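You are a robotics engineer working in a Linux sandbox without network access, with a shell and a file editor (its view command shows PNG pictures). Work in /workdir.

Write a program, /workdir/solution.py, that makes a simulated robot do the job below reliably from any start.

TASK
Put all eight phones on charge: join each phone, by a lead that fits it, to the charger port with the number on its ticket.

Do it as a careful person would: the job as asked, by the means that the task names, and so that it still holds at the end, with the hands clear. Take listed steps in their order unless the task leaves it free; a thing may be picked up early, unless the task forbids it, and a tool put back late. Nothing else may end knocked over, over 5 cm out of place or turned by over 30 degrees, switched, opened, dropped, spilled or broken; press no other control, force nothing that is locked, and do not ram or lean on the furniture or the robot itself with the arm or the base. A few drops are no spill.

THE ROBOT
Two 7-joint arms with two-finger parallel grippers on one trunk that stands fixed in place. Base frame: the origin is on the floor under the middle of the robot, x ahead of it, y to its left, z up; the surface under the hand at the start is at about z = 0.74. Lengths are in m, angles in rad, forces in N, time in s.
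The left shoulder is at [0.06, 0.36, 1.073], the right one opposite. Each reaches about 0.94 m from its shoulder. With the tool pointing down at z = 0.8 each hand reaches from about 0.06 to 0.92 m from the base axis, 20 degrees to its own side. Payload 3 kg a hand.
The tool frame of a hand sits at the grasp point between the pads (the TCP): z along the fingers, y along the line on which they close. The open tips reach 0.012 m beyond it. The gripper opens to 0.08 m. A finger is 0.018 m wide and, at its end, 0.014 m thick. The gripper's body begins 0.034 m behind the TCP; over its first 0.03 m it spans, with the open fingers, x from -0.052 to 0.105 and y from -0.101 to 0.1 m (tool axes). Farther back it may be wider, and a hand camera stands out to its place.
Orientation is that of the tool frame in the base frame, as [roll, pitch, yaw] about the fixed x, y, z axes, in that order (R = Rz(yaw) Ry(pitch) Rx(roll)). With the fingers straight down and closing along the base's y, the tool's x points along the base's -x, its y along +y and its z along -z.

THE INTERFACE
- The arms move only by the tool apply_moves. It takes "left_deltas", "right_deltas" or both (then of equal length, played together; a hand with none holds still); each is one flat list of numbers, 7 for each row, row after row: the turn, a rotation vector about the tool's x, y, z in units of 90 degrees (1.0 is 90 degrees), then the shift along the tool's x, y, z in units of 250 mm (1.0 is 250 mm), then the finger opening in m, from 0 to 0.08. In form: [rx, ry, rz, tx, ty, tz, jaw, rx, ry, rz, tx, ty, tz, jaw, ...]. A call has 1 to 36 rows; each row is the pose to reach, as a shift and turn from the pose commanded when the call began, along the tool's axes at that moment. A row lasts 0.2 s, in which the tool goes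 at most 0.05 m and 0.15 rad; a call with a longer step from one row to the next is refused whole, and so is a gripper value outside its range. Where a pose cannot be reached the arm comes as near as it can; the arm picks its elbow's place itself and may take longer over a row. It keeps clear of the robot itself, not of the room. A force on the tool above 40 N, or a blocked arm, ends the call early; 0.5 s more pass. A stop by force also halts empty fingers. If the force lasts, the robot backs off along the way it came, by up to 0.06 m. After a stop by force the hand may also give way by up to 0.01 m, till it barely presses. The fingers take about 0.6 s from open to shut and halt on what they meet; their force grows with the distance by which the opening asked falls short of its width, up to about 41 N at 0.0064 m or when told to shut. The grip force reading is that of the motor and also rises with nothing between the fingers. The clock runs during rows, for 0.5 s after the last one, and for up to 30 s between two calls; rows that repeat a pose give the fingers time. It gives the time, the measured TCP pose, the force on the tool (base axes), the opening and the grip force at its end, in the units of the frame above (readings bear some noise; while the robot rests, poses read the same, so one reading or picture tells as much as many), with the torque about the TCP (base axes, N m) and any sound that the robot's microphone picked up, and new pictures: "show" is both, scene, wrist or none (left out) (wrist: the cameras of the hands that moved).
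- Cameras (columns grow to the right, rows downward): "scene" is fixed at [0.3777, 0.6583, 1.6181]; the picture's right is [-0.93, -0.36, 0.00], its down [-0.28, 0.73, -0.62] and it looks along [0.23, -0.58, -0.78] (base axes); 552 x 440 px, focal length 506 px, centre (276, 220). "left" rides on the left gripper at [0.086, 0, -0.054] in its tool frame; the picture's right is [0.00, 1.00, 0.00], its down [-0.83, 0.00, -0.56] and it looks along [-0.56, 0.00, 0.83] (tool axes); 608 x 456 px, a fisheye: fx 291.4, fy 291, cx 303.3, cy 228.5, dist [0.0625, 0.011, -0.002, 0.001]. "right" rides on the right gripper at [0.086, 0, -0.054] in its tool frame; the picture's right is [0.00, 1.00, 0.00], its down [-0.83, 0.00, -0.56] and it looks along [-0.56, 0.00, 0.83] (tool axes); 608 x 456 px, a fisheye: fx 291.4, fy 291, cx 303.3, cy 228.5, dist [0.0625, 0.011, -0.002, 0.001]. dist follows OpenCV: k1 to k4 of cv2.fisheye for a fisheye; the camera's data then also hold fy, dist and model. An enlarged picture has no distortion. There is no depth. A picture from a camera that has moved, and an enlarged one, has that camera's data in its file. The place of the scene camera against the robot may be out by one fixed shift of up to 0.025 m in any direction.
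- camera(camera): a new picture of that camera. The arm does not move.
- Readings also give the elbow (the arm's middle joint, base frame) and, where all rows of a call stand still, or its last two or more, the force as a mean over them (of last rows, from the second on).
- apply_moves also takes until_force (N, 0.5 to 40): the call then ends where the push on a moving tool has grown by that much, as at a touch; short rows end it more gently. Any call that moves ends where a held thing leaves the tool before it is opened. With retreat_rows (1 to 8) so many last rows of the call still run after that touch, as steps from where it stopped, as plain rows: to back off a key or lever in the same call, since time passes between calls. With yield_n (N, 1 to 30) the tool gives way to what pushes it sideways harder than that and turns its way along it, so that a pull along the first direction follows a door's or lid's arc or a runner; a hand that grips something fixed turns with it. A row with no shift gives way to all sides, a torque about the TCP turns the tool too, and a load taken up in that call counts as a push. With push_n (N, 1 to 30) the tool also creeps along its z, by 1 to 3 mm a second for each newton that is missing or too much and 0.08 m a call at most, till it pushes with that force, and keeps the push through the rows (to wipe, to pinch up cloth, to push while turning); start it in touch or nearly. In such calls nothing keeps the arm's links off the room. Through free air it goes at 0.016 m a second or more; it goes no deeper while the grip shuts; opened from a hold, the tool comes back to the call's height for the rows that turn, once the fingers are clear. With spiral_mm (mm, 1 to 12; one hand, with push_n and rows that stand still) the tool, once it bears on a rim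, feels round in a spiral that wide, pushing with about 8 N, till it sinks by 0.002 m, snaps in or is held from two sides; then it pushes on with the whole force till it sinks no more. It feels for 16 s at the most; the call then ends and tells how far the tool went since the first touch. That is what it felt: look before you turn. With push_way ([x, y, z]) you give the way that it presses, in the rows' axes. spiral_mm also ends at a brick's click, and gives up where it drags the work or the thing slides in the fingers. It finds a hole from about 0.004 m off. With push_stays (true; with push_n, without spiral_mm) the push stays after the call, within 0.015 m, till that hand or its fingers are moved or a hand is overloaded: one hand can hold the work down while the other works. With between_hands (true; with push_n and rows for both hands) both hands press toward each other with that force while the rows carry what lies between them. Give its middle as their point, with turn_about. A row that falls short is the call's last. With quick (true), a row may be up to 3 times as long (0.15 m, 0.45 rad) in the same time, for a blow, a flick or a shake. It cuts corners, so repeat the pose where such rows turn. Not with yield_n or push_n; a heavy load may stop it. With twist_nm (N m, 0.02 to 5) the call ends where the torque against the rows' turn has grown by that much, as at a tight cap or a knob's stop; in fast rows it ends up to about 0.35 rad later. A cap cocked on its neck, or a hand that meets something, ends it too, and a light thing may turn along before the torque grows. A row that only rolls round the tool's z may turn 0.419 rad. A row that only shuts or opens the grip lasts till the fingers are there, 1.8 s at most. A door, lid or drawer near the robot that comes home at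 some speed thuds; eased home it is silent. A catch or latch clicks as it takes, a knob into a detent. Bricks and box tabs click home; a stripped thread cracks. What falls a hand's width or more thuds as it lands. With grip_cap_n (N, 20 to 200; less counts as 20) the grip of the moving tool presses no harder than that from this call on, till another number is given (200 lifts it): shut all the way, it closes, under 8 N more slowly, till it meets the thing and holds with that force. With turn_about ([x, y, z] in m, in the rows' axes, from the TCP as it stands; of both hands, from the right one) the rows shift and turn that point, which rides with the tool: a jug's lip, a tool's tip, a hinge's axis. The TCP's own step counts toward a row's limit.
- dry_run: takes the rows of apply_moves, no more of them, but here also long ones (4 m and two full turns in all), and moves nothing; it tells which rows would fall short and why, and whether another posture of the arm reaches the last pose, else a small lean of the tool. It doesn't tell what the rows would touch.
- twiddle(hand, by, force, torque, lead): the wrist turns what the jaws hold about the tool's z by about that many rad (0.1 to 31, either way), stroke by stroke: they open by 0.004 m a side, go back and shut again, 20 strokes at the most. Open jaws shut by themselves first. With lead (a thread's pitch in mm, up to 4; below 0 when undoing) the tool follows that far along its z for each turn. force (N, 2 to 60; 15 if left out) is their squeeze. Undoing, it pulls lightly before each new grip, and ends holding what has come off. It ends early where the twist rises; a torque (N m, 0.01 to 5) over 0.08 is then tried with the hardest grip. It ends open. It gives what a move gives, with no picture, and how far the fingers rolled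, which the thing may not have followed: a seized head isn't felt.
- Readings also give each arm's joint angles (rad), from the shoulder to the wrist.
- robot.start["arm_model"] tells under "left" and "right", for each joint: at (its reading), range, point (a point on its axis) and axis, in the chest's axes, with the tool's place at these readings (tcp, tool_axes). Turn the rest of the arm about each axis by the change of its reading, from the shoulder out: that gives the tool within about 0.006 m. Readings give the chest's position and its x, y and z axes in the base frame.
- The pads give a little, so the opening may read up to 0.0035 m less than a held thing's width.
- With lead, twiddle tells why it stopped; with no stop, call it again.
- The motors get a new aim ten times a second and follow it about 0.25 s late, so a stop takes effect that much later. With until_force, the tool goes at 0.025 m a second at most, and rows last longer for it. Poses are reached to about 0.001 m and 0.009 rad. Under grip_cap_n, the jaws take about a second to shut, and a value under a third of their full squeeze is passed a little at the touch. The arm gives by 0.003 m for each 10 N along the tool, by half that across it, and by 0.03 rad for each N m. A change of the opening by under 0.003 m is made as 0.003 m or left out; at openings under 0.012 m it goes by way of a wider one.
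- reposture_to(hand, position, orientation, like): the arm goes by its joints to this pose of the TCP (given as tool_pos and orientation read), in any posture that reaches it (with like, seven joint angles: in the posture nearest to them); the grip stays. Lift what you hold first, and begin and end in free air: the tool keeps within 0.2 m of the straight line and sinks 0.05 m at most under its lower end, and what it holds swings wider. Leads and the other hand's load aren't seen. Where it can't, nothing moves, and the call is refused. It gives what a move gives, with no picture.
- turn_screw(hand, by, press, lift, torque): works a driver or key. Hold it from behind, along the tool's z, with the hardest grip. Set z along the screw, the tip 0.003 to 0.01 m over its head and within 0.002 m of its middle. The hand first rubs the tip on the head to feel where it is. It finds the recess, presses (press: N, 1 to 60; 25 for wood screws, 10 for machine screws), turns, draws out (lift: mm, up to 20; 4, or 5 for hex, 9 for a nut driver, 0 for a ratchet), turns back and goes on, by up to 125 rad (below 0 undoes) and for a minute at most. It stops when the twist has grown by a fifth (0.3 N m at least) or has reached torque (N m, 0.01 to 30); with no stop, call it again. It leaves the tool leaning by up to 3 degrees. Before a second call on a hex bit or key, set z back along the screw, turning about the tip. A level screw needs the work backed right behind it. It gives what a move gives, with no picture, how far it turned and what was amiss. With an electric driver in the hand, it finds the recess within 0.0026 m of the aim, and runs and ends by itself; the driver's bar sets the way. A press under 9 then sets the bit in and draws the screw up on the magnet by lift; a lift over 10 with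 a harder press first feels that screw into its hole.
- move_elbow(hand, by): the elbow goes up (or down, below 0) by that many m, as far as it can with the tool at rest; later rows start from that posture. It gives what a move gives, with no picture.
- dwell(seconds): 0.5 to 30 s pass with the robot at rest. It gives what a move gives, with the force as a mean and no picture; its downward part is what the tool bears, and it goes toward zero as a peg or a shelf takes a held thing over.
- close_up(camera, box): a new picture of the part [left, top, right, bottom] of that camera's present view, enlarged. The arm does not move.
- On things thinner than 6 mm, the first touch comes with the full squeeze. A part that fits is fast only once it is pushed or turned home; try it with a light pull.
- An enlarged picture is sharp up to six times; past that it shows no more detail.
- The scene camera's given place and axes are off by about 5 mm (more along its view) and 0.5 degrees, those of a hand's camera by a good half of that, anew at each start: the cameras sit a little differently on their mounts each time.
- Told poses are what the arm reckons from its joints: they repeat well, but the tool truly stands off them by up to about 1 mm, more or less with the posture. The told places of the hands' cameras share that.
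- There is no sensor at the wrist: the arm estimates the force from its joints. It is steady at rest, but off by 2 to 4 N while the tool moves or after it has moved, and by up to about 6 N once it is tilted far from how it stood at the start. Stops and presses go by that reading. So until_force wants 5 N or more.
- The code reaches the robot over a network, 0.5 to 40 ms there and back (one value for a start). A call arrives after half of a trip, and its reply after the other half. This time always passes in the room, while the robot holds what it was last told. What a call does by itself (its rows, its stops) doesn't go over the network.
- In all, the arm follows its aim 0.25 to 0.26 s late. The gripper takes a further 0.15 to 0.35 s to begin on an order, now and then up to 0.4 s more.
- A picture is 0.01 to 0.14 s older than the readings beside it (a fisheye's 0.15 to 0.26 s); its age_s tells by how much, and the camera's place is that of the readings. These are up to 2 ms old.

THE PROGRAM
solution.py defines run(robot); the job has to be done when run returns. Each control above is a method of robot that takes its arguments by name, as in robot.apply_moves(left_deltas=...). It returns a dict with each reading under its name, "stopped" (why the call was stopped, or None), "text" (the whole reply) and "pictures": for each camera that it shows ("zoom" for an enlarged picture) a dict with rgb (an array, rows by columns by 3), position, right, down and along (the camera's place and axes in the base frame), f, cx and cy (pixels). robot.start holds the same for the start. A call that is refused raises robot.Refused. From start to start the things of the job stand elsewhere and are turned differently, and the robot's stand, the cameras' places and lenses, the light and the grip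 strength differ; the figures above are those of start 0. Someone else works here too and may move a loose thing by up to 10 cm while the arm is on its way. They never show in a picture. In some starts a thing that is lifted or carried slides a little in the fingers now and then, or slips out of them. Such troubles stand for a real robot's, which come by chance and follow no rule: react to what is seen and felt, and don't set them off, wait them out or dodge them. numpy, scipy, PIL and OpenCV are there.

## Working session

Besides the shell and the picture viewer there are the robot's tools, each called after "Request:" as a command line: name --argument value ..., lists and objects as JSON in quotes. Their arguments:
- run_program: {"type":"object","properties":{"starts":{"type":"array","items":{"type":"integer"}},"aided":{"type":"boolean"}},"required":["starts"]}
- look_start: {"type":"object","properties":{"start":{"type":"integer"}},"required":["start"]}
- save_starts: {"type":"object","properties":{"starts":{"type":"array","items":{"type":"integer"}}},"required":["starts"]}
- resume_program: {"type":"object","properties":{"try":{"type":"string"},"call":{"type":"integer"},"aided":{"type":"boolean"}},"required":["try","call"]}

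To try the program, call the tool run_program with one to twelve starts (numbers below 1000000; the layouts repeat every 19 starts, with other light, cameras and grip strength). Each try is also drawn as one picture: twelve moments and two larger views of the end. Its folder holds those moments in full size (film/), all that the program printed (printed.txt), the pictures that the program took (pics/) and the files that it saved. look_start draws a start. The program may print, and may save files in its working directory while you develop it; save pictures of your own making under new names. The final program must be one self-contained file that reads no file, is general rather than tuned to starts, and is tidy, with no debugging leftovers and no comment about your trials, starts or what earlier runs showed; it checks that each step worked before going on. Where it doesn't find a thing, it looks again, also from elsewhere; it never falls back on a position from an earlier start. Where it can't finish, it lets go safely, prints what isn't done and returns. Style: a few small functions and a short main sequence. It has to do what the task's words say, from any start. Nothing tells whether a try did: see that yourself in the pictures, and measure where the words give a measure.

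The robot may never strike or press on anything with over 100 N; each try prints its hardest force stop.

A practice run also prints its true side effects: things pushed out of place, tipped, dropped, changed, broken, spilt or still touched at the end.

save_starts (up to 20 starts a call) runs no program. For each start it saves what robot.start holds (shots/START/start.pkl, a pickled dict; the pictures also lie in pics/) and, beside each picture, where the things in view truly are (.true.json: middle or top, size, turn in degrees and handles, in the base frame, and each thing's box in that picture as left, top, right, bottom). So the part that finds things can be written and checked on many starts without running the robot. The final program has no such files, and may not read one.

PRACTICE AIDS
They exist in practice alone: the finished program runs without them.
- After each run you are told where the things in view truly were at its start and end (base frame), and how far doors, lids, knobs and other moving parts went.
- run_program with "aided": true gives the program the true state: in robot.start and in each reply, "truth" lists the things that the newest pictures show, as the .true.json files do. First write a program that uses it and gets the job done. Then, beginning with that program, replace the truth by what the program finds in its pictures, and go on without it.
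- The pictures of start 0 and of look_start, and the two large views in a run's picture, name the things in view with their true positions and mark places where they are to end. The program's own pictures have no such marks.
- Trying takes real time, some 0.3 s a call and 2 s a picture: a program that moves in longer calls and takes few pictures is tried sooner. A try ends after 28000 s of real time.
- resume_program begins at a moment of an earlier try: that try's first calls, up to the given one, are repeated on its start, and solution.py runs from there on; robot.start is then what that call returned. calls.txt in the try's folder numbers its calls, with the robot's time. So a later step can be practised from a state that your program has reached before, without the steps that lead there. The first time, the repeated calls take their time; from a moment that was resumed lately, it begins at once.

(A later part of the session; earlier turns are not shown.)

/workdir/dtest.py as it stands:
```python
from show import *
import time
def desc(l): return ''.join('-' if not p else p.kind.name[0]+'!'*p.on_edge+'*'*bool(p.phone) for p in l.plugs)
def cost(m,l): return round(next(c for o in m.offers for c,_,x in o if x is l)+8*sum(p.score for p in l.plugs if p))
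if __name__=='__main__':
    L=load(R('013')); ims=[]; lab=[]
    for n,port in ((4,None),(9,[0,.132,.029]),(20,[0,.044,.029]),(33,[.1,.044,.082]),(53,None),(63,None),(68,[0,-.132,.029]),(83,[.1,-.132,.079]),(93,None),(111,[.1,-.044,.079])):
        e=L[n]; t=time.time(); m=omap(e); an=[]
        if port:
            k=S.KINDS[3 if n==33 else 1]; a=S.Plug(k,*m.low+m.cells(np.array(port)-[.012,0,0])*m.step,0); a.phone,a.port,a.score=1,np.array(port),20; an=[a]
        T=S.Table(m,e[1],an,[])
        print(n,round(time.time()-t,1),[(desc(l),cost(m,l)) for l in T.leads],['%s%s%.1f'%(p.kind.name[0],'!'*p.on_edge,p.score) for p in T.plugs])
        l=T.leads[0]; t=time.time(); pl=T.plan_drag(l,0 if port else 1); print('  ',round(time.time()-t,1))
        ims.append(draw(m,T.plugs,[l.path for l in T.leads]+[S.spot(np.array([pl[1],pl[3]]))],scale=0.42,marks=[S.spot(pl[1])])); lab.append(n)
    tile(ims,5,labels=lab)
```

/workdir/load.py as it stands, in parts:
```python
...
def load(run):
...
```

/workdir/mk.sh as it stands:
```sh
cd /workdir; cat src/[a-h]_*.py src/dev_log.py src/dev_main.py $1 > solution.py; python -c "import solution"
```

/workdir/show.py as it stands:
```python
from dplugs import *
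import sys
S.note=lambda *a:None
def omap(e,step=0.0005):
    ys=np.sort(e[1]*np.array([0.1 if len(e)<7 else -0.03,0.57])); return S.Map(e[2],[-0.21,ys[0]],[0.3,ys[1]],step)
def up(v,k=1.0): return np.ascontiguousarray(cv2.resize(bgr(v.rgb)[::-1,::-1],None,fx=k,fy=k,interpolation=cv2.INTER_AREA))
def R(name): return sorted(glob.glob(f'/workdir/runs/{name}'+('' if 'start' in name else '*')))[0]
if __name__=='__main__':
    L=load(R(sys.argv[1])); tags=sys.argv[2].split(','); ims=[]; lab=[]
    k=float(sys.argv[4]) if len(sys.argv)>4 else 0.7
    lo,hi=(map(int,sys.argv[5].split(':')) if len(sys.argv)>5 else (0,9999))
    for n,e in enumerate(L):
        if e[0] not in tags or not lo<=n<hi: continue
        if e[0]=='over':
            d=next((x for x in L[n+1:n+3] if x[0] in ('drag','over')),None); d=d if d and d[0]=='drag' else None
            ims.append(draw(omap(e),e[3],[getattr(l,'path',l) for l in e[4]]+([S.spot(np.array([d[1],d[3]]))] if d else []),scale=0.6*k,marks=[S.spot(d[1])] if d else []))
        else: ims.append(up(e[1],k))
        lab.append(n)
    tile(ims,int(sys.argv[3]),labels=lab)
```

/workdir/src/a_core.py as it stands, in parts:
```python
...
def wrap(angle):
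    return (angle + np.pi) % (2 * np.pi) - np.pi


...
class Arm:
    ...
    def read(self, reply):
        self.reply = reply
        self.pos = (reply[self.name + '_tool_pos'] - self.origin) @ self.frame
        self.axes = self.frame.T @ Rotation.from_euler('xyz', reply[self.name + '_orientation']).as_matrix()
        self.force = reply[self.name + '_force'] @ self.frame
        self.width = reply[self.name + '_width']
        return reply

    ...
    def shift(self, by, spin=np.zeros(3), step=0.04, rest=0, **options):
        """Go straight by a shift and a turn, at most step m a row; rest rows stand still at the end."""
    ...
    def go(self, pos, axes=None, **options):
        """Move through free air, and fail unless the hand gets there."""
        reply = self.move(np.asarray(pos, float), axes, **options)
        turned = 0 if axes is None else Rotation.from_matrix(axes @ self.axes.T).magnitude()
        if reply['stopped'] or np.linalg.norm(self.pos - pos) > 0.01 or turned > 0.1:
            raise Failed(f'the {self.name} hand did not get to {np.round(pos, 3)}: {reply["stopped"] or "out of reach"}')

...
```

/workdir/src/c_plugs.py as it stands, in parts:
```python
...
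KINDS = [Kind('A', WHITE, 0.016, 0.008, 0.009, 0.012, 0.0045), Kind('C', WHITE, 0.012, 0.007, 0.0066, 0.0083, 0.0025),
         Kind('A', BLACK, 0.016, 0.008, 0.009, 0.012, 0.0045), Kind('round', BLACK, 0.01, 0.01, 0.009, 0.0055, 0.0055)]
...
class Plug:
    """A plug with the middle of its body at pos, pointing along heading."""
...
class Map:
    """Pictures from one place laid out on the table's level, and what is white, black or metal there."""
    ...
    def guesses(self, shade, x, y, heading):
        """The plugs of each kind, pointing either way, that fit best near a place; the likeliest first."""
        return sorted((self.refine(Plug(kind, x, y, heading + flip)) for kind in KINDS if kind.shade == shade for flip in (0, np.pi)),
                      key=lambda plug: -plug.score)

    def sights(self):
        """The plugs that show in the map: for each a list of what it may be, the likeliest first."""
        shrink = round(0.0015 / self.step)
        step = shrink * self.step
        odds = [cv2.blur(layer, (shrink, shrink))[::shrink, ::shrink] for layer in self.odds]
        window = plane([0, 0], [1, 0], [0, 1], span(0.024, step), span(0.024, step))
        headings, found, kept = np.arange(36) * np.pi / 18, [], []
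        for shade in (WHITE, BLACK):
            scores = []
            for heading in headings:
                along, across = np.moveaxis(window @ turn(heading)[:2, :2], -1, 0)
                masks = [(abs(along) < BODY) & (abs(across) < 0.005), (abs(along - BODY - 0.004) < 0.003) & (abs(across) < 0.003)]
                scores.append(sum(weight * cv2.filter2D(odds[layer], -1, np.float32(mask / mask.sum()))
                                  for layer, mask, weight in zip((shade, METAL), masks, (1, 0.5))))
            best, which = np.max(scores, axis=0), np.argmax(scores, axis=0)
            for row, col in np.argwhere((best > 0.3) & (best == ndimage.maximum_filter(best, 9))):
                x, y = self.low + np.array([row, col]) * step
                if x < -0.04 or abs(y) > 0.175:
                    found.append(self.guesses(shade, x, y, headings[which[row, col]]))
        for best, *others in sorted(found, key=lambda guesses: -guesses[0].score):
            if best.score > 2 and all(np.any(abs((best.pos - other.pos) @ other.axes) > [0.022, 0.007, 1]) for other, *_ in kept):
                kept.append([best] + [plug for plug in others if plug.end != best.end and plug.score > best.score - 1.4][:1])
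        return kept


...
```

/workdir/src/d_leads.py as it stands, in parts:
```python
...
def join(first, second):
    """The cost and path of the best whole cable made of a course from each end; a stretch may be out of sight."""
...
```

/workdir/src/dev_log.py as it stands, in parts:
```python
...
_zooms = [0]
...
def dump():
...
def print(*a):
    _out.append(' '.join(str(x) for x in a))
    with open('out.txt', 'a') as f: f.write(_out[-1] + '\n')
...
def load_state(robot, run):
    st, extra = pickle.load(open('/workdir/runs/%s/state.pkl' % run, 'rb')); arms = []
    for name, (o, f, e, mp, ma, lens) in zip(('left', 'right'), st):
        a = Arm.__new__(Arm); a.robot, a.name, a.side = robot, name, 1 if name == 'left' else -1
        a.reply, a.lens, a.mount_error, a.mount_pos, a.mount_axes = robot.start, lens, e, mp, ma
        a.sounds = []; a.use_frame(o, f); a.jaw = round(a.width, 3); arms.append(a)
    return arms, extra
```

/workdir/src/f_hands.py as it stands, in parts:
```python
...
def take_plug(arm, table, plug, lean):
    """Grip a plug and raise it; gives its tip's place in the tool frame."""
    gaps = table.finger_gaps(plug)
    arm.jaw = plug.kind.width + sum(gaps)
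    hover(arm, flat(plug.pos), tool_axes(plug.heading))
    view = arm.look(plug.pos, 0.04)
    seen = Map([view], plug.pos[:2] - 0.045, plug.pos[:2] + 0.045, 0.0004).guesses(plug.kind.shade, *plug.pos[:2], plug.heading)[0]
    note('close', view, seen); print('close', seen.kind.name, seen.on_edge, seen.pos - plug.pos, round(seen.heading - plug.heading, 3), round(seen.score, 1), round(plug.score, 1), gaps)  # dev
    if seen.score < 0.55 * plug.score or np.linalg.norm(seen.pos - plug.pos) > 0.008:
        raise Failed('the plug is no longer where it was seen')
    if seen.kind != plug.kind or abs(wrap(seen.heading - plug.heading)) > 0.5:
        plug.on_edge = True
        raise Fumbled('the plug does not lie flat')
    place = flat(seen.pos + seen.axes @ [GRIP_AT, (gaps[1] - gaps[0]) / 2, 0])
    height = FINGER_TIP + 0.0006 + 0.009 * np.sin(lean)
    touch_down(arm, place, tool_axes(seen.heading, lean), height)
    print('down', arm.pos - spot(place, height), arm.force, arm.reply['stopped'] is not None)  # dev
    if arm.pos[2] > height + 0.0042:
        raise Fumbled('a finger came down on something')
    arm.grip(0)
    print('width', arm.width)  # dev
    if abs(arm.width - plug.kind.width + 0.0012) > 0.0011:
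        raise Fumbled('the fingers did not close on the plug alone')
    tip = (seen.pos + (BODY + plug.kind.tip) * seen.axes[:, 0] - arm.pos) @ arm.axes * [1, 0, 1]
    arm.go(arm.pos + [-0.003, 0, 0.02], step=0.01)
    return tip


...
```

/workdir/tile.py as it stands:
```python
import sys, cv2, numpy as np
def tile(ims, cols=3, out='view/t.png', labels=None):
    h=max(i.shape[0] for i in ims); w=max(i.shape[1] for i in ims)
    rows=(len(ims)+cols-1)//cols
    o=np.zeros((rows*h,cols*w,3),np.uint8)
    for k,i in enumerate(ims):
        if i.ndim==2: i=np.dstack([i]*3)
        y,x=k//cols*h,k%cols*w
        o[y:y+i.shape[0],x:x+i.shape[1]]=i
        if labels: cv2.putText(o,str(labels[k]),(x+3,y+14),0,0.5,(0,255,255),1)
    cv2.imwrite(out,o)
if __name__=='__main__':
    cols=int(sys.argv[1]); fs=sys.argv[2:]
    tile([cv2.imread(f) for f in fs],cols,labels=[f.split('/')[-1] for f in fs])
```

```bash
cd /workdir && python -c "
from show import *
import time
L=load(R('013'))
for n,e in enumerate(L):
    if e[0]=='close':
        p=e[2]; t=time.time(); g=S.Map([e[1]],p.pos[:2]-0.045,p.pos[:2]+0.045,0.0004).guesses(p.kind.shade,*p.pos[:2],p.heading)
        print(n,p.kind.name,round(time.time()-t,1),' '.join('%s%s%s%.1f'%(q.kind.name[0],'!'*q.on_edge,'~'*(abs(S.wrap(q.heading-p.heading))>1),q.score) for q in g[:5]))
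"
```

```text
Traceback (most recent call last):
  File "<string>", line 8, in <module>
    print(n,p.kind.name,round(time.time()-t,1),' '.join('%s%s%s%.1f'%(q.kind.name[0],'!'*q.on_edge,'~'*(abs(S.wrap(q.heading-p.heading))>1),q.score) for q in g[:5]))
                                               ~~~~~~~~^^^^^^^^^^^^^^^^^^^^^^^^^^^^^^^^^^^^^^^^^^^^^^^^^^^^^^^^^^^^^^^^^^^^^^^^^^^^^^^^^^^^^^^^^^^^^^^^^^^^^^^^^^^^^
  File "<string>", line 8, in <genexpr>
    print(n,p.kind.name,round(time.time()-t,1),' '.join('%s%s%s%.1f'%(q.kind.name[0],'!'*q.on_edge,'~'*(abs(S.wrap(q.heading-p.heading))>1),q.score) for q in g[:5]))
                                                                                                   ~~~^^~~~~~~~~~~~~~~~~~~~~~~~~~~~~~~~~~~~
TypeError: can't multiply sequence by non-int of type 'numpy.bool'
```

View /workdir/view/t.png

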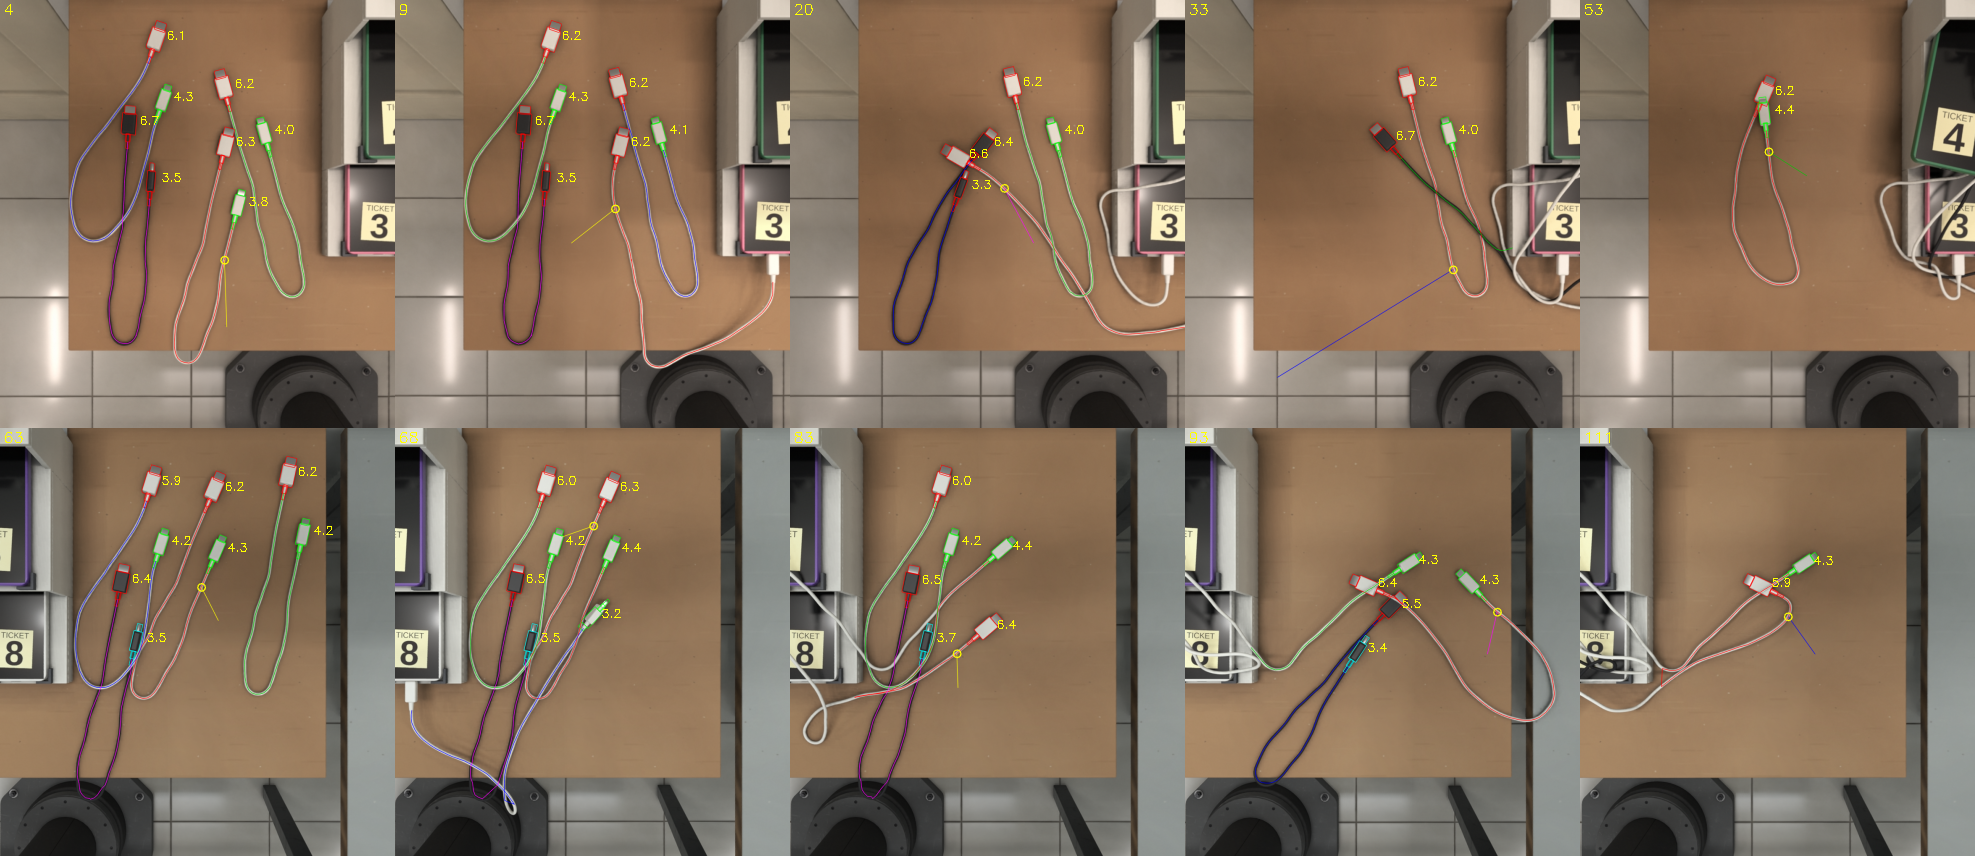

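```bash
cd /workdir && cat > dclose.py <<'E'
from show import *
import time,sys
def gs(g,p): return ' '.join('%s%s%s%.1f'%(q.kind.name[0],'!'*q.on_edge,'~'*int(abs(S.wrap(q.heading-p.heading))>1),q.score) for q in g[:5])
if __name__=='__main__':
  L=load(R(sys.argv[1]))
  for n,e in enumerate(L):
    if e[0]=='close':
        p=e[2]; t=time.time(); g=S.Map([e[1]],p.pos[:2]-0.045,p.pos[:2]+0.045,0.0004).guesses(p.kind.shade,*p.pos[:2],p.heading)
        print(n,p.kind.name,round(time.time()-t,1),gs(g,p))
E
python dclose.py 013; python -c "
from dclose import *
L=load(R('013')); m=omap(L[68]); p=S.Plug(S.KINDS[0],0.0739,-0.3343,2.3647-np.pi); print(gs(m.guesses(0,*p.pos[:2],p.heading),p))"
```

```text
5 C 0.1 C4.3 A!3.0 C~2.8 C!2.8 A!~2.6
10 A 0.1 A6.5 C5.0 A~4.9 C~4.1 A!3.7
16 C 0.1 C4.2 A!2.9 C~2.9 C!2.7 A!~2.7
23 A 0.2 A5.8 C4.8 A~3.9 C~3.4 A!3.2
29 round 0.1 r3.5 A!3.3 A2.5 A!~1.9 r~1.8
34 A 0.1 A6.3 r3.9 A!3.5 A~1.8 A!~1.6
42 C 0.2 C4.3 A!2.9 C~2.8 C!2.7 A!~2.6
46 C 0.2 C4.4 A4.3 A!~4.1 A~4.0 A!3.8
50 C 0.2 C4.3 C~3.2 A!~2.9 C!2.8 A!2.8
64 C 0.1 C4.3 A!3.2 A2.9 C~2.8 C!2.8
69 A 0.1 A6.0 C4.7 A~4.1 C~3.6 A!3.4
79 C 0.1 C4.1 A!2.8 C!2.7 A2.4 C~2.4
84 A 0.2 A6.3 C4.9 A~4.0 C~3.4 A!3.3
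94 round 0.1 r3.4 A!3.2 A2.5 A!~2.0 r~1.9
101 A 0.1 A6.6 r4.1 A!3.4 A~1.9 A!~1.8
107 C 0.2 C4.3 C~2.7 C!2.6 A!2.6 A!~2.6
112 A 0.2 A6.3 C4.8 A~3.7 A!3.4 C~3.2
114 A 0.1 A6.6 C5.0 A~4.1 C~3.6 A!3.5
116 A 0.1 A6.5 C5.0 A~4.1 C~3.7 A!3.5
C3.2 C~3.2 A!3.1 A!~2.9 A~2.7
```

```bash
cd /workdir && python - <<'E'
p='src/c_plugs.py'; s=open(p).read()
i=s.index("        for best, *others in sorted(found"); j=s.index("        return kept")
s=s[:i]+'''        for guesses in sorted(found, key=lambda guesses: -guesses[0].score):
            best = guesses[0]
            if best.score > 2 and all(np.any(abs((best.pos - other.pos) @ other.axes) > [0.022, 0.007, 1]) for other, *_ in kept):
                unlike = {}
                for plug in guesses:
                    unlike.setdefault((plug.end, abs(wrap(plug.heading - best.heading)) > 1), plug)
                kept.append([plug for plug in unlike.values() if plug.score > best.score - 1])
'''+s[j:]
open(p,'w').write(s)
p='src/f_hands.py'; s=open(p).read()
s=s.replace("""    seen = Map([view], plug.pos[:2] - 0.045, plug.pos[:2] + 0.045, 0.0004).guesses(plug.kind.shade, *plug.pos[:2], plug.heading)[0]
""","""    guesses = Map([view], plug.pos[:2] - 0.045, plug.pos[:2] + 0.045, 0.00025).guesses(plug.kind.shade, *plug.pos[:2], plug.heading)
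    seen = max(guesses, key=lambda guess: guess.score + 0.5 * (guess.kind == plug.kind))
""")
open(p,'w').write(s)
E
sed -i "s/'!'\*p.on_edge/'!'*int(p.on_edge)/g" dtest.py; python dtest.py | grep -v '^drag\|^  '; cat src/dev_main.py | head -3; sh mk.sh
```

```text
4 4.5 [('AC', 6), ('AC', 4), ('AC', 4), ('Ar', 6)] ['A6.7', 'A6.3', 'A6.2', 'A6.1', 'C4.3', 'C4.0', 'C3.8', 'A!3.5']
9 4.2 [('AC*', 10), ('AC', 4), ('AC', 4), ('Ar', 7)] ['A6.7', 'A6.2', 'A6.2', 'A6.2', 'C4.3', 'C4.1', 'A!3.5']
20 3.4 [('AC*', 34), ('AC', 7), ('Ar', 6)] ['A6.6', 'A6.4', 'A6.2', 'C4.0', 'A!3.3']
33 2.9 [('AC', 8), ('Ar*', 29)] ['A6.7', 'A6.2', 'C4.0']
53 2.5 [('AC', 5)] ['A6.2', 'C4.4']
63 4.5 [('AC', 6), ('AC', 4), ('AC', 3), ('Ar', 16)] ['A6.4', 'A6.2', 'A6.2', 'A5.9', 'C4.3', 'C4.2', 'C4.2', 'r3.5']
68 4.8 [('AC', 9), ('AC', 3), ('A!C*', 17), ('Ar', 21)] ['A6.5', 'A6.3', 'A6.0', 'C4.4', 'C4.2', 'r3.5', 'C3.2']
83 3.9 [('AC', 14), ('AC', 7), ('-C*', 20), ('Ar', 23)] ['A6.5', 'A6.4', 'A6.0', 'C4.4', 'C4.2', 'r3.7']
93 3.4 [('AC', 11), ('-C', 21), ('Ar', 7)] ['A6.4', 'A5.5', 'C4.3', 'C4.3', 'r3.4']
111 2.3 [('AC', 16), ('-C*', 20)] ['A5.9', 'C4.3']
def rackview(arm):
    arm.shift([-0.03, 0, max(0.22 - arm.pos[2], 0)])
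    arm.move(np.array([0.12, arm.side * 0.1, 0.36]), tool_axes(0, -0.25), rest=2)
```

Request:
run_program --starts '[19,20,21,22]'

```text
start 19: the program ran to its end; ended at 1450 s after 1131 calls; force stops 0; side effects: cs phone4 on the floor; picture: runs/015_start19/film.png
truly, at the start (base frame, m): short white lead middle [0.493, 0.302, 0.742]; white usb a plug middle [0.651, 0.277, 0.744], turned -104.0 degrees; white usb c plug middle [0.579, 0.262, 0.743], turned -104.0 degrees; short white lead middle [0.606, -0.264, 0.743]; white usb a plug middle [0.756, -0.306, 0.744], turned -107.0 degrees; white usb c plug middle [0.684, -0.316, 0.743], turned -107.0 degrees; short black lead middle [0.517, 0.392, 0.742]; black usb a plug middle [0.677, 0.391, 0.744], turned -95.0 degrees; black round plug middle [0.609, 0.365, 0.745], turned -95.0 degrees; short white lead middle [0.598, -0.33, 0.742]; white usb a plug middle [0.749, -0.38, 0.744], turned -113.0 degrees; white usb c plug middle [0.676, -0.383, 0.743], turned -113.0 degrees; short white lead middle [0.629, 0.409, 0.743]; white usb a plug middle [0.777, 0.359, 0.744], turned -109.0 degrees; white usb c plug middle [0.704, 0.351, 0.743], turned -109.0 degrees; short black lead middle [0.481, -0.249, 0.742]
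truly, at the end (base frame, m): short white lead middle [0.534, 0.05, 0.788]; white usb a plug middle [0.735, -0.009, 0.876], turned -91.0 degrees; white usb c plug middle [0.374, 0.089, 0.661], turned 63.0 degrees; short white lead middle [0.544, -0.289, 0.762]; white usb a plug middle [0.637, -0.369, 0.748], turned 81.0 degrees; white usb c plug middle [0.51, -0.168, 0.774], turned -84.0 degrees; short black lead middle [0.548, 0.099, 0.783]; black usb a plug middle [0.619, 0.201, 0.752], turned 162.0 degrees; black round plug middle [0.633, 0.134, 0.829], turned 103.0 degrees; short white lead middle [0.582, -0.345, 0.743]; white usb a plug middle [0.728, -0.416, 0.744], turned -109.0 degrees; white usb c plug middle [0.617, -0.437, 0.743], turned -142.0 degrees; short white lead middle [0.578, 0.116, 0.791]; white usb a plug middle [0.734, 0.024, 0.876], turned -93.0 degrees; white usb c plug middle [0.518, 0.102, 0.773], turned -89.0 degrees; short black lead middle [0.463, -0.236, 0.742]

start 20: the program ran to its end; ended at 648 s after 536 calls; force stops 1, the hardest at 40 N; side effects: none; picture: runs/015_start20/film.png
truly, at the start (base frame, m): short white lead middle [0.6, 0.298, 0.743]; white usb a plug middle [0.76, 0.283, 0.744], turned -98.0 degrees; white usb c plug middle [0.689, 0.3, 0.745], turned -85.0 degrees; short white lead middle [0.55, -0.315, 0.742]; white usb a plug middle [0.709, -0.299, 0.744], turned -89.0 degrees; white usb c plug middle [0.643, -0.332, 0.743], turned -89.0 degrees; short black lead middle [0.496, 0.385, 0.741]; black usb a plug middle [0.648, 0.421, 0.744], turned -82.0 degrees; black round plug middle [0.595, 0.384, 0.745], turned -84.0 degrees; short white lead middle [0.67, -0.429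, 0.742]; white usb a plug middle [0.832, -0.43, 0.744], turned -92.0 degrees; white usb c plug middle [0.756, -0.462, 0.743], turned -89.0 degrees; short white lead middle [0.632, 0.373, 0.742]; white usb a plug middle [0.792, 0.369, 0.744], turned -96.0 degrees; white usb c plug middle [0.722, 0.344, 0.743], turned -96.0 degrees; short black lead middle [0.588, -0.198, 0.754]
truly, at the end (base frame, m): short white lead middle [0.603, 0.106, 0.795]; white usb a plug middle [0.785, 0.087, 0.876], turned -90.0 degrees; white usb c plug middle [0.562, 0.019, 0.769], turned -90.0 degrees; short white lead middle [0.575, -0.201, 0.762]; white usb a plug middle [0.709, -0.297, 0.744], turned -113.0 degrees; white usb c plug middle [0.662, -0.157, 0.819], turned -90.0 degrees; short black lead middle [0.625, 0.077, 0.809]; black usb a plug middle [0.785, 0.055, 0.876], turned -89.0 degrees; black round plug middle [0.663, 0.019, 0.822], turned -90.0 degrees; short white lead middle [0.67, -0.429, 0.742]; white usb a plug middle [0.832, -0.43, 0.744], turned -92.0 degrees; white usb c plug middle [0.756, -0.462, 0.743], turned -89.0 degrees; short white lead middle [0.651, 0.096, 0.818]; white usb a plug middle [0.785, -0.009, 0.876], turned -91.0 degrees; white usb c plug middle [0.662, 0.107, 0.819], turned -90.0 degrees; short black lead middle [0.588, -0.198, 0.754]

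start 21: the program ran to its end; ended at 1173 s after 912 calls; force stops 0; side effects: none; picture: runs/015_start21/film.png
truly, at the start (base frame, m): short white lead middle [0.449, 0.317, 0.744]; white usb a plug middle [0.608, 0.315, 0.744], turned -93.0 degrees; white usb c plug middle [0.539, 0.29, 0.744], turned -95.0 degrees; short white lead middle [0.396, -0.32, 0.743]; white usb a plug middle [0.556, -0.298, 0.744], turned -83.0 degrees; white usb c plug middle [0.487, -0.333, 0.743], turned -88.0 degrees; short black lead middle [0.368, 0.449, 0.742]; black usb a plug middle [0.525, 0.42, 0.744], turned -105.0 degrees; black round plug middle [0.454, 0.406, 0.745], turned -105.0 degrees; short white lead middle [0.469, -0.333, 0.742]; white usb a plug middle [0.628, -0.305, 0.744], turned -85.0 degrees; white usb c plug middle [0.559, -0.345, 0.743], turned -82.0 degrees; short white lead middle [0.419, 0.343, 0.744]; white usb a plug middle [0.568, 0.379, 0.744], turned -90.0 degrees; white usb c plug middle [0.52, 0.335, 0.745], turned -81.0 degrees; short black lead middle [0.403, -0.238, 0.742]
truly, at the end (base frame, m): short white lead middle [0.449, 0.315, 0.744]; white usb a plug middle [0.608, 0.315, 0.744], turned -93.0 degrees; white usb c plug middle [0.54, 0.29, 0.744], turned -95.0 degrees; short white lead middle [0.481, -0.16, 0.831]; white usb a plug middle [0.585, -0.041, 0.876], turned -89.0 degrees; white usb c plug middle [0.46, -0.16, 0.819], turned -82.0 degrees; short black lead middle [0.334, 0.242, 0.746]; black usb a plug middle [0.474, 0.343, 0.746], turned -32.0 degrees; black round plug middle [0.397, 0.236, 0.75], turned -70.0 degrees; short white lead middle [0.444, -0.2, 0.766]; white usb a plug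 middle [0.611, -0.304, 0.748], turned 68.0 degrees; white usb c plug middle [0.462, -0.069, 0.819], turned -90.0 degrees; short white lead middle [0.421, 0.336, 0.744]; white usb a plug middle [0.57, 0.377, 0.744], turned -84.0 degrees; white usb c plug middle [0.521, 0.334, 0.744], turned -81.0 degrees; short black lead middle [0.408, -0.232, 0.742]

start 22: the simulator could not run this start; take another
```

```bash
cd /workdir; for d in runs/015*; do echo $d; grep -E '==|!!|\?\?|looking again|Not on|rror' $d/out.txt | cut -c1-150 | paste -sd'|' | sed 's/== in //g'; done
```

```text
runs/015_start19
4 1 86|  !! 103.3 left [0.1102 0.2935 0.0696] None ['heard: thud, thud']|  !! 105.1 left [0.1106 0.2981 0.1394] None ['heard: pop, thud, thud']|4 0 118|3 1 152|3 0 203|1 1 257|1 0 287|the round plug did not snap in; looking again|the round plug did not snap in; looking again|the round plug did not snap in; looking again|the round plug did not snap in; looking again|the round plug did not snap in; looking again|the round plug did not snap in; looking again|the round plug did not snap in; looking again|the round plug did not snap in; looking again|the round plug did not snap in; looking again|the round plug did not snap in; looking again|  !! 856.7 left [-0.104   0.4762  0.3592] None ['heard: thud']|Not on charge: tickets [2]|5 1 899|5 0 1005|8 1 1085|the A plug did not snap in; looking again|the fingers did not close on the cable alone; looking again|the fingers did not close on the cable alone; looking again|the fingers did not close on the cable alone; looking again|the fingers did not close on the cable alone; looking again|  !! 1319.3 right [ 0.1103 -0.3348  0.3892] None ['heard: thud']|the fingers did not close on the cable alone; looking again|the fingers did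 not close on the cable alone; looking again|  !! 1353.8 right [ 0.1096 -0.3358  0.3909] None ['heard: thud']|Not on charge: tickets [8, 6, 7]
runs/015_start20
2 1 89|2 0 149|4 1 179|4 0 210|3 1 284|3 0 338|1 1 368|1 0 398|5 1 448|a cable offers no place to grip and pull it; looking again|a cable offers no place to grip and pull it; looking again|a cable offers no place to grip and pull it; looking again|a cable offers no place to grip and pull it; looking again|a cable offers no place to grip and pull it; looking again|a cable offers no place to grip and pull it; looking again|a cable offers no place to grip and pull it; looking again|a cable offers no place to grip and pull it; looking again|a cable offers no place to grip and pull it; looking again|a cable offers no place to grip and pull it; looking again|a cable offers no place to grip and pull it; looking again|a cable offers no place to grip and pull it; looking again|a cable offers no place to grip and pull it; looking again|a cable offers no place to grip and pull it; looking again|a cable offers no place to grip and pull it; looking again|a cable offers no place to grip and pull it; looking again|a cable offers no place to grip and pull it; looking again|a cable offers no place to grip and pull it; looking again|a cable offers no place to grip and pull it; looking again|a cable offers no place to grip and pull it; looking again|a cable offers no place to grip and pull it; looking again|a cable offers no place to grip and pull it; looking again|a cable offers no place to grip and pull it; looking again|Not on charge: tickets [5, 8, 6, 7]
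runs/015_start21
the round plug did not snap in; looking again|the round plug did not snap in; looking again|the left hand did not get to [-0.03  0.42  0.06]: out of reach; looking again|the round plug did not snap in; looking again|the round plug did not snap in; looking again|the round plug did not snap in; looking again|the round plug did not snap in; looking again|the left hand did not get to [-0.035  0.387  0.06 ]: out of reach; looking again|the plug is no longer where it was seen; looking again|the round plug did not snap in; looking again|the plug is no longer where it was seen; looking again|the plug is no longer where it was seen; looking again|the plug is no longer where it was seen; looking again|the plug is no longer where it was seen; looking again|the plug is no longer where it was seen; looking again|the plug is no longer where it was seen; looking again|the plug is no longer where it was seen; looking again|the plug is no longer where it was seen; looking again|the plug is no longer where it was seen; looking again|the plug is no longer where it was seen; looking again|the plug is no longer where it was seen; looking again|the plug is no longer where it was seen; looking again|the plug is no longer where it was seen; looking again|Not on charge: tickets [4, 3, 1, 2]|5 1 704|the fingers did not close on the cable alone; looking again|the fingers did not close on the cable alone; looking again|the fingers did not close on the cable alone; looking again|a cable offers no place to grip and pull it; looking again|a cable offers no place to grip and pull it; looking again|a cable offers no place to grip and pull it; looking again|a cable offers no place to grip and pull it; looking again|the fingers did not close on the cable alone; looking again|5 0 1068|8 1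 1098|8 0 1129|7 1 1159|a cable offers no place to grip and pull it; looking again|Not on charge: tickets [6, 7]
runs/015_start22
4 1 87|4 0 120|3 1 151|3 0 210|2 1 241|2 0 272|a cable offers no place to grip it; looking again|the left hand did not get to [-0.018  0.272  0.16 ]: out of reach; looking again|the left hand did not get to [-0.018  0.272  0.16 ]: out of reach; looking again|the left hand did not get to [-0.018  0.272  0.16 ]: out of reach; looking again|a cable offers no place to grip it; looking again|a cable offers no place to grip it; looking again|a cable offers no place to grip it; looking again|the left hand did not get to [-0.019  0.272  0.16 ]: out of reach; looking again|a cable offers no place to grip it; looking again|the left hand did not get to [-0.019  0.272  0.16 ]: out of reach; looking again|a cable offers no place to grip it; looking again
```

```bash
cd /workdir
sed 's/  */ /g' runs/015_start19/out.txt | cut -c1-190 | sed -n 1,34p; python show.py 015_start19 over,close,hand,port,done 4 0.7 12:26
```

```text
phone 4 C [0.1 0.1319 0.0797] [0.39, 0.05]
phone 3 C [0. 0.1319 0.0301] [0.81, 0.23]
phone 1 C [0. 0.044 0.0293] [0.69, 0.15]
phone 2 round [0.1 0.0433 0.0819] [0.13, 0.17]
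check 4 0 False 1.44 [ 0. 0.0001 -0.0007]
check 4 1 False 0.47 [ 0. 0.0002 -0.0004]
check 3 0 False 1.43 [ 0. 0.0001 -0.0003]
check 3 1 False 0.72 [ 0. 0.0001 -0.0006]
check 1 0 False 1.43 [ 0. -0. -0.0001]
check 1 1 False 0.65 [ 0. -0.0001 0.0001]
check 2 0 False 1.47 [ 0. 0. -0.0004]
check 2 1 False 0.24 [0. 0.0008 0. ]
#12 leads [('AC', 6), ('AC', 4), ('AC', 4), ('Ar', 6)] 8
choices [0.0, 1.0, 0.0, 5.1]
close C False [-0. -0.0007 0. ] 0.0 4.3 3.8 [0.003, 0.003]
down [ 0.0004 -0.0004 0.0024] [-2.0012 -0.797 2.4 ] True
width 0.0107
#15 port [ 0. -0.0001 -0.0003] 0.21 [-0.0088 0.0003 0. ] [-1.0019 -1.2985 0.1 ] 0.0107
push False [ 0.0077 0.0005 -0.0001] [-21.6962 2.5324 5.3 ] ['heard: snap']
== in 4 1 86
#17 leads [('AC*', 3), ('AC', 0), ('AC', -4), ('Ar', -2)] 7
choices [-9.0, 7.0, 0.0, 4.4]
close A False [-0.0002 -0.0009 0. ] 0.003 6.3 6.2 [0.0012, 0.003]
down [0.0001 0.0006 0.0027] [-1.1006 -0.3984 2.1 ] True
width 0.015
 !! 103.3 left [0.1102 0.2935 0.0696] None ['heard: thud, thud']
 !! 105.1 left [0.1106 0.2981 0.1394] None ['heard: pop, thud, thud']
#20 port [ 0. -0.0001 0.0002] 0.18 [-0.0096 -0. -0. ] [-0.7009 -0.599 0.1 ] 0.0147
push True [ 0.0084 0.0006 -0.0004] [-1.4012 -0.7979 -0.6 ] ['heard: thud, thud', 'heard: pop, thud, thud', 'heard: snap']
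== in 4 0 118
check 4 0 True 0.0 [ 0. -0.005 -0.005]
check 4 1 True 0.19 [ 0. -0.0046 0.0021]
check 3 0 False 1.17 [ 0. -0.0004 -0.0001]
check 3 1 False 0.75 [ 0. 0.0001 -0.0011]
```

View /workdir/view/t.png

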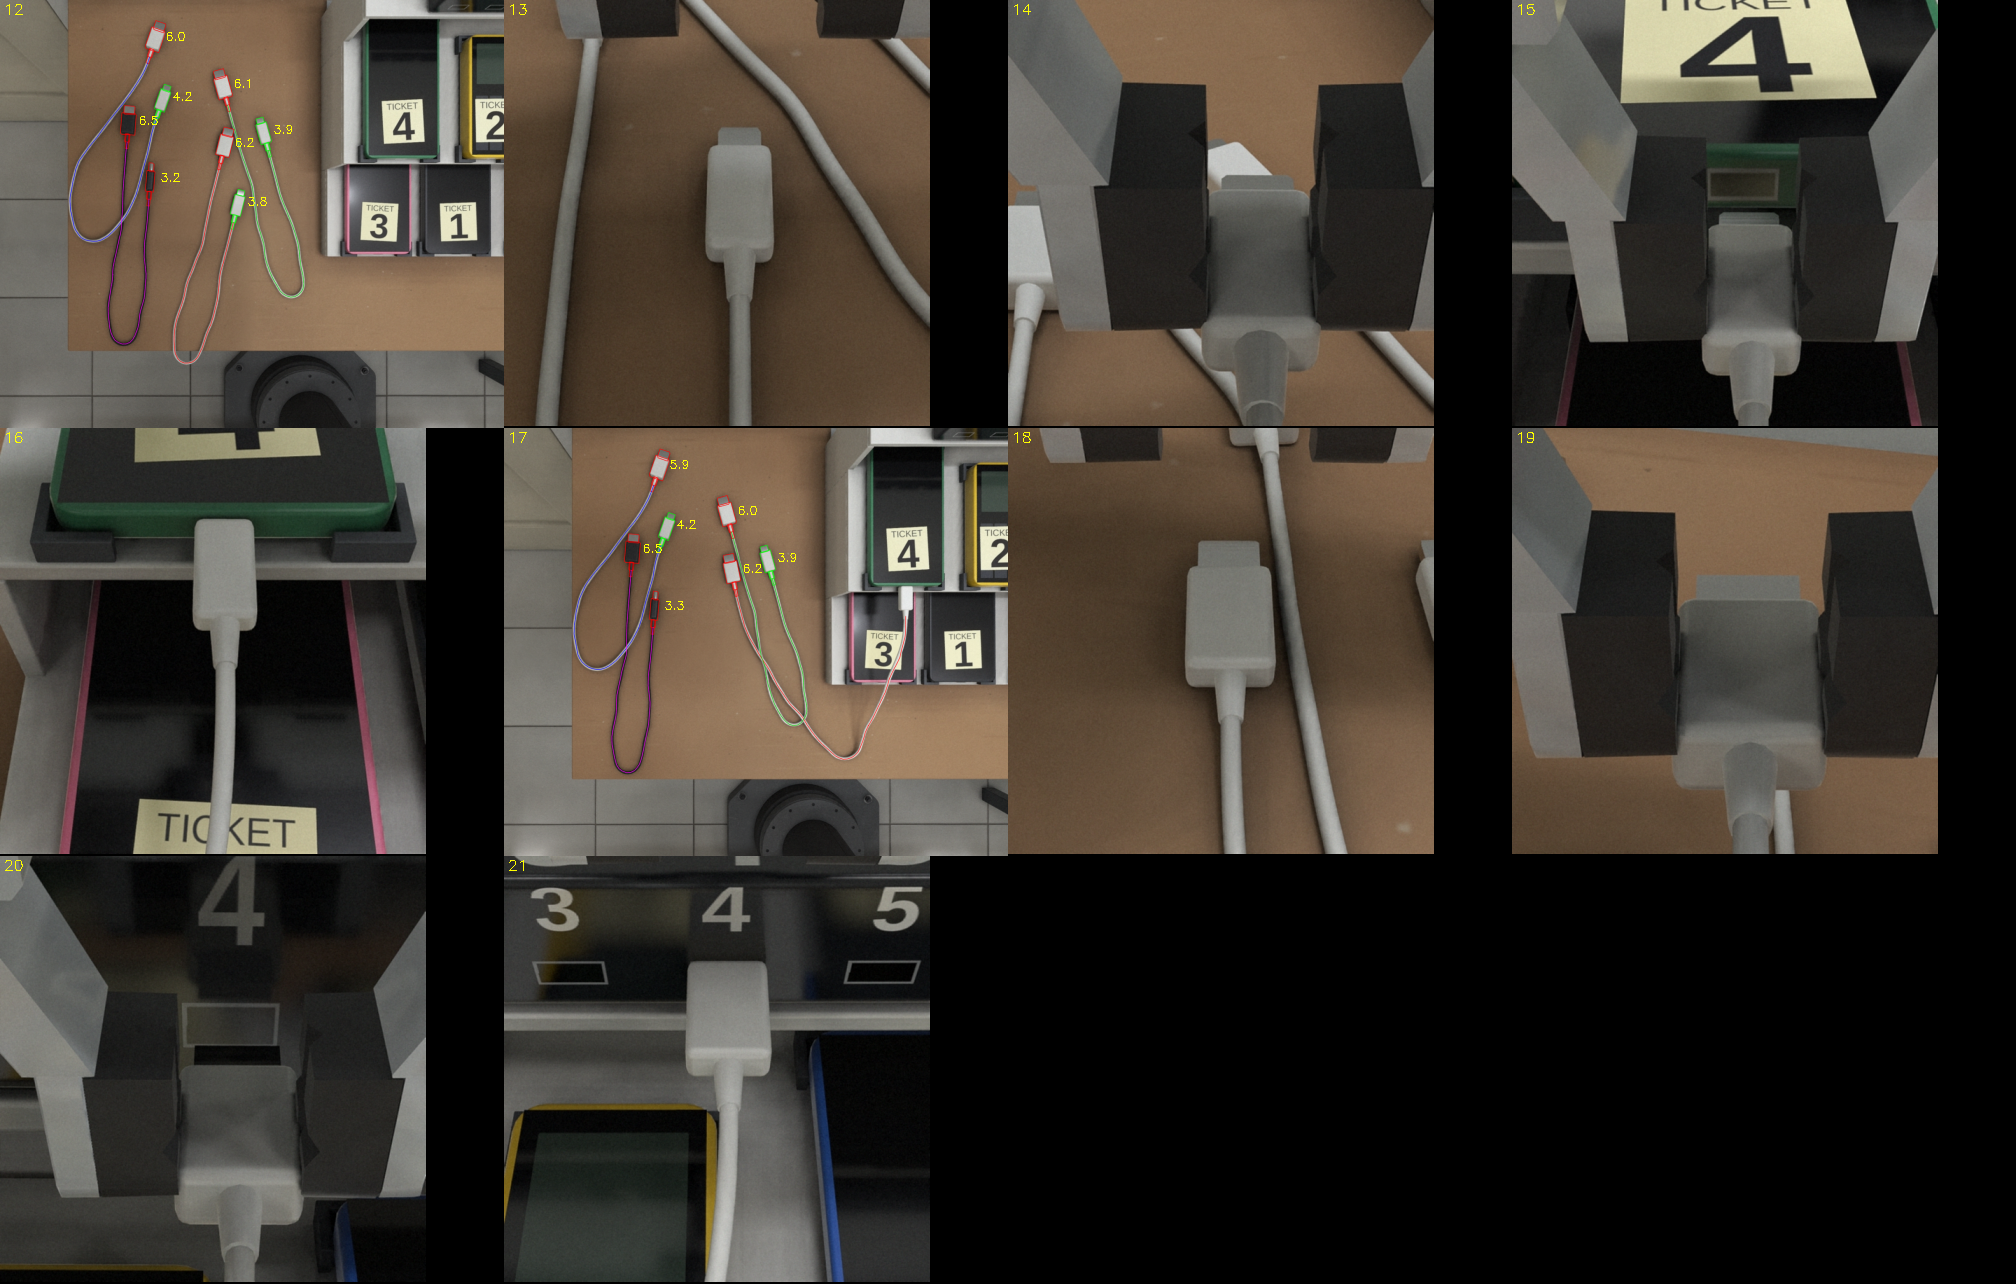

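```bash
cd /workdir && awk '$2>94 && $2<108' runs/015_start19/calls.txt | paste -sd'|'; ls runs/015_start19/film; sed 's/  */ /g' runs/015_start19/out.txt | grep -A8 '== in 1 0' | cut -c1-170;  sed 's/  */ /g' runs/015_start19/out.txt | grep -E 'port|push' | sed -n 13,60p | cut -c1-150 | head -12
```

```text
81 95.3 s apply_moves|82 96.8 s apply_moves|83 96.8 s close_up|84 97.9 s apply_moves|85 99.4 s apply_moves|86 101.1 s apply_moves|87 102.2 s apply_moves|88 103.3 s apply_moves|89 103.3 s close_up|90 105.1 s apply_moves|91 107.7 s apply_moves
00_0s.png
01_44s.png
02_83s.png
03_138s.png
04_233s.png
05_361s.png
06_496s.png
07_679s.png
08_837s.png
09_1040s.png
10_1222s.png
11_1450s.png
== in 1 0 287
#54 leads [('Ar', -3)] 2
choices [1.0]
drag plan 1.0 [ 0.066+0.j 0.015+0.393j -0.201+0.j -0.03 +0.34j 0.369+0.j ]
cable 0.0123 0.002
#56 leads [('Ar', 7)] 2
choices [1.0]
drag plan 0.8 [ 0.066+0.j -0.024+0.337j 0.157+0.j -0.05 +0.28j 0.58 +0.j ]
cable 0.0121 0.002
#61 port [ 0. -0.005 0.0046] 0.16 [-0.0084 -0.0007 0.0005] [ 1.1988 -0.8018 -0.2 ] 0.0085
push False [0.0158 0.0001 0.0005] [-1.1006 -0.3984 -0.1 ] ['heard: thud, thud']
push False [0.0159 0.0001 0.0006] [-2.3994 0.4036 3. ] ['heard: thud, thud']
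#66 port [0. 0.0002 0.0005] 0.17 [-0.0088 -0.0001 -0.0006] [-1.6015 -0.9976 0.5 ] 0.0085
push False [0.017 0.0003 0.0002] [-0.5024 -1.5993 0.6 ] ['heard: thud, thud']
push False [ 0.016 0.0005 -0. ] [-0.3016 -1.0996 0.5 ] ['heard: thud, thud']
#71 port [ 0. -0.0043 0.0038] 0.22 [-0.0093 -0.0005 -0.0006] [ 0.1997 -0.2003 0.7 ] 0.0085
push False [ 0.0116 -0.0001 0.0009] [-11.8976 1.6178 4. ] ['heard: thud, thud']
push True [ 0.0116 -0.0001 0.001 ] [-3.1994 0.4048 1.5 ] ['heard: thud, thud']
#80 port [ 0. 0.0002 -0.0002] 0.16 [-0.009 -0.0004 -0.0004] [-0.7994 0.4012 0.9 ] 0.0088
push False [0.0123 0. 0.0005] [-12.6971 1.919 3.9 ] ['heard: thud, thud']
push False [0.0122 0. 0.0004] [-21.5927 4.9323 8.4 ] ['heard: thud, thud']
```

```bash
cd /workdir && cat > src/x_exp6.py <<'E'
def run(robot):
    try:
        arms,_=load_state(robot,'015_start19'); a,b=arms; a.jaw=0
        def snap(t):
            r=robot.close_up(camera='scene',box=[120,100,440,355]); cv2.imwrite('s_%s.png'%t,r['pictures']['zoom']['rgb'][:,:,::-1]); _zooms[0]+=1
            print(t,round(a.reply['time'],2),a.pos,a.force,a.width,a.sounds)
        snap('0')
        a.go(a.pos + [-0.003, 0, 0.02], step=0.01); snap('1')
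        for i in range(7):
            a.shift(np.array([-0.012,-0.005,0.035])/7); snap(str(i+2))
        a.go([0.11,0.298,0.14],step=0.03); snap('9')
    finally: dump()
E
sh mk.sh src/x_exp6.py
```

```text
(no output)
```

Request:
resume_program --try "015_start19" --call 86

```text
start 19: the program ran to its end; ended at 108 s after 19 calls; force stops 0; side effects: cs phone4 on the floor; cs lead3 a is still touched; picture: runs/016_start19/film.png
truly, at the start (base frame, m): short white lead middle [0.493, 0.302, 0.742]; white usb a plug middle [0.651, 0.277, 0.744], turned -104.0 degrees; white usb c plug middle [0.579, 0.262, 0.743], turned -104.0 degrees; short white lead middle [0.606, -0.264, 0.743]; white usb a plug middle [0.756, -0.306, 0.744], turned -107.0 degrees; white usb c plug middle [0.684, -0.316, 0.743], turned -107.0 degrees; short black lead middle [0.517, 0.392, 0.742]; black usb a plug middle [0.677, 0.391, 0.744], turned -95.0 degrees; black round plug middle [0.609, 0.365, 0.745], turned -95.0 degrees; short white lead middle [0.598, -0.33, 0.742]; white usb a plug middle [0.749, -0.38, 0.744], turned -113.0 degrees; white usb c plug middle [0.676, -0.383, 0.743], turned -113.0 degrees; short white lead middle [0.629, 0.409, 0.743]; white usb a plug middle [0.777, 0.359, 0.744], turned -109.0 degrees; white usb c plug middle [0.704, 0.351, 0.743], turned -109.0 degrees; short black lead middle [0.481, -0.249, 0.742]
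truly, at the end (base frame, m): short white lead middle [0.462, 0.215, 0.749]; white usb a plug middle [0.638, 0.273, 0.869], turned -78.0 degrees; white usb c plug middle [0.375, 0.125, 0.572], turned 155.0 degrees; short white lead middle [0.606, -0.264, 0.743]; white usb a plug middle [0.756, -0.306, 0.744], turned -107.0 degrees; white usb c plug middle [0.684, -0.316, 0.743], turned -107.0 degrees; short black lead middle [0.517, 0.392, 0.742]; black usb a plug middle [0.677, 0.391, 0.744], turned -95.0 degrees; black round plug middle [0.609, 0.365, 0.745], turned -95.0 degrees; short white lead middle [0.598, -0.33, 0.742]; white usb a plug middle [0.749, -0.38, 0.744], turned -113.0 degrees; white usb c plug middle [0.676, -0.383, 0.743], turned -113.0 degrees; short white lead middle [0.629, 0.409, 0.743]; white usb a plug middle [0.777, 0.359, 0.744], turned -109.0 degrees; white usb c plug middle [0.704, 0.351, 0.743], turned -109.0 degrees; short black lead middle [0.481, -0.249, 0.742]
```

```bash
cd /workdir; cat runs/016*/out.txt; python -c "
import cv2,glob
from tile import tile
fs=sorted(glob.glob('runs/016*/s_*.png')); tile([cv2.resize(cv2.imread(f),None,fx=0.72,fy=0.72,interpolation=cv2.INTER_AREA) for f in fs],5,labels=list(range(len(fs))))"
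```

```text
0 101.1 [0.1252 0.2987 0.0154] [-0.501  -0.6993  0.8   ] 0.015 []
1 102.2 [0.1223 0.2991 0.0346] [-0.1016 -1.0998 -0.6   ] 0.0147 []
2 102.9 [0.1207 0.298  0.04  ] [-1.3007 -0.4981 -0.6   ] 0.0147 []
3 103.7 [0.119  0.2971 0.0452] [-1.4001 -0.0979 -1.    ] 0.0147 []
4 104.4 [0.117  0.2964 0.0493] [-1.1     0.0016 -0.5   ] 0.0147 []
5 105.1 [0.115  0.2956 0.0548] [-0.7013 -0.899  -0.5   ] 0.0147 []
  !! 105.8 left [0.1135 0.296  0.0602] None ['heard: thud, thud']
6 105.8 [0.1135 0.296  0.0602] [-1.7009 -0.5975 -0.6   ] 0.0147 ['heard: thud, thud']
  !! 106.6 left [0.1122 0.2947 0.065 ] None ['heard: pop, thud']
7 106.6 [0.1122 0.2947 0.065 ] [-0.3013 -0.8996 -0.9   ] 0.0147 ['heard: thud, thud', 'heard: pop, thud']
8 107.3 [0.1102 0.2941 0.0695] [-0.5012 -0.7993 -0.2   ] 0.0147 ['heard: thud, thud', 'heard: pop, thud']
9 108.4 [0.11   0.2979 0.1403] [-1.1013 -0.8984 -1.1   ] 0.0147 ['heard: thud, thud', 'heard: pop, thud']
```

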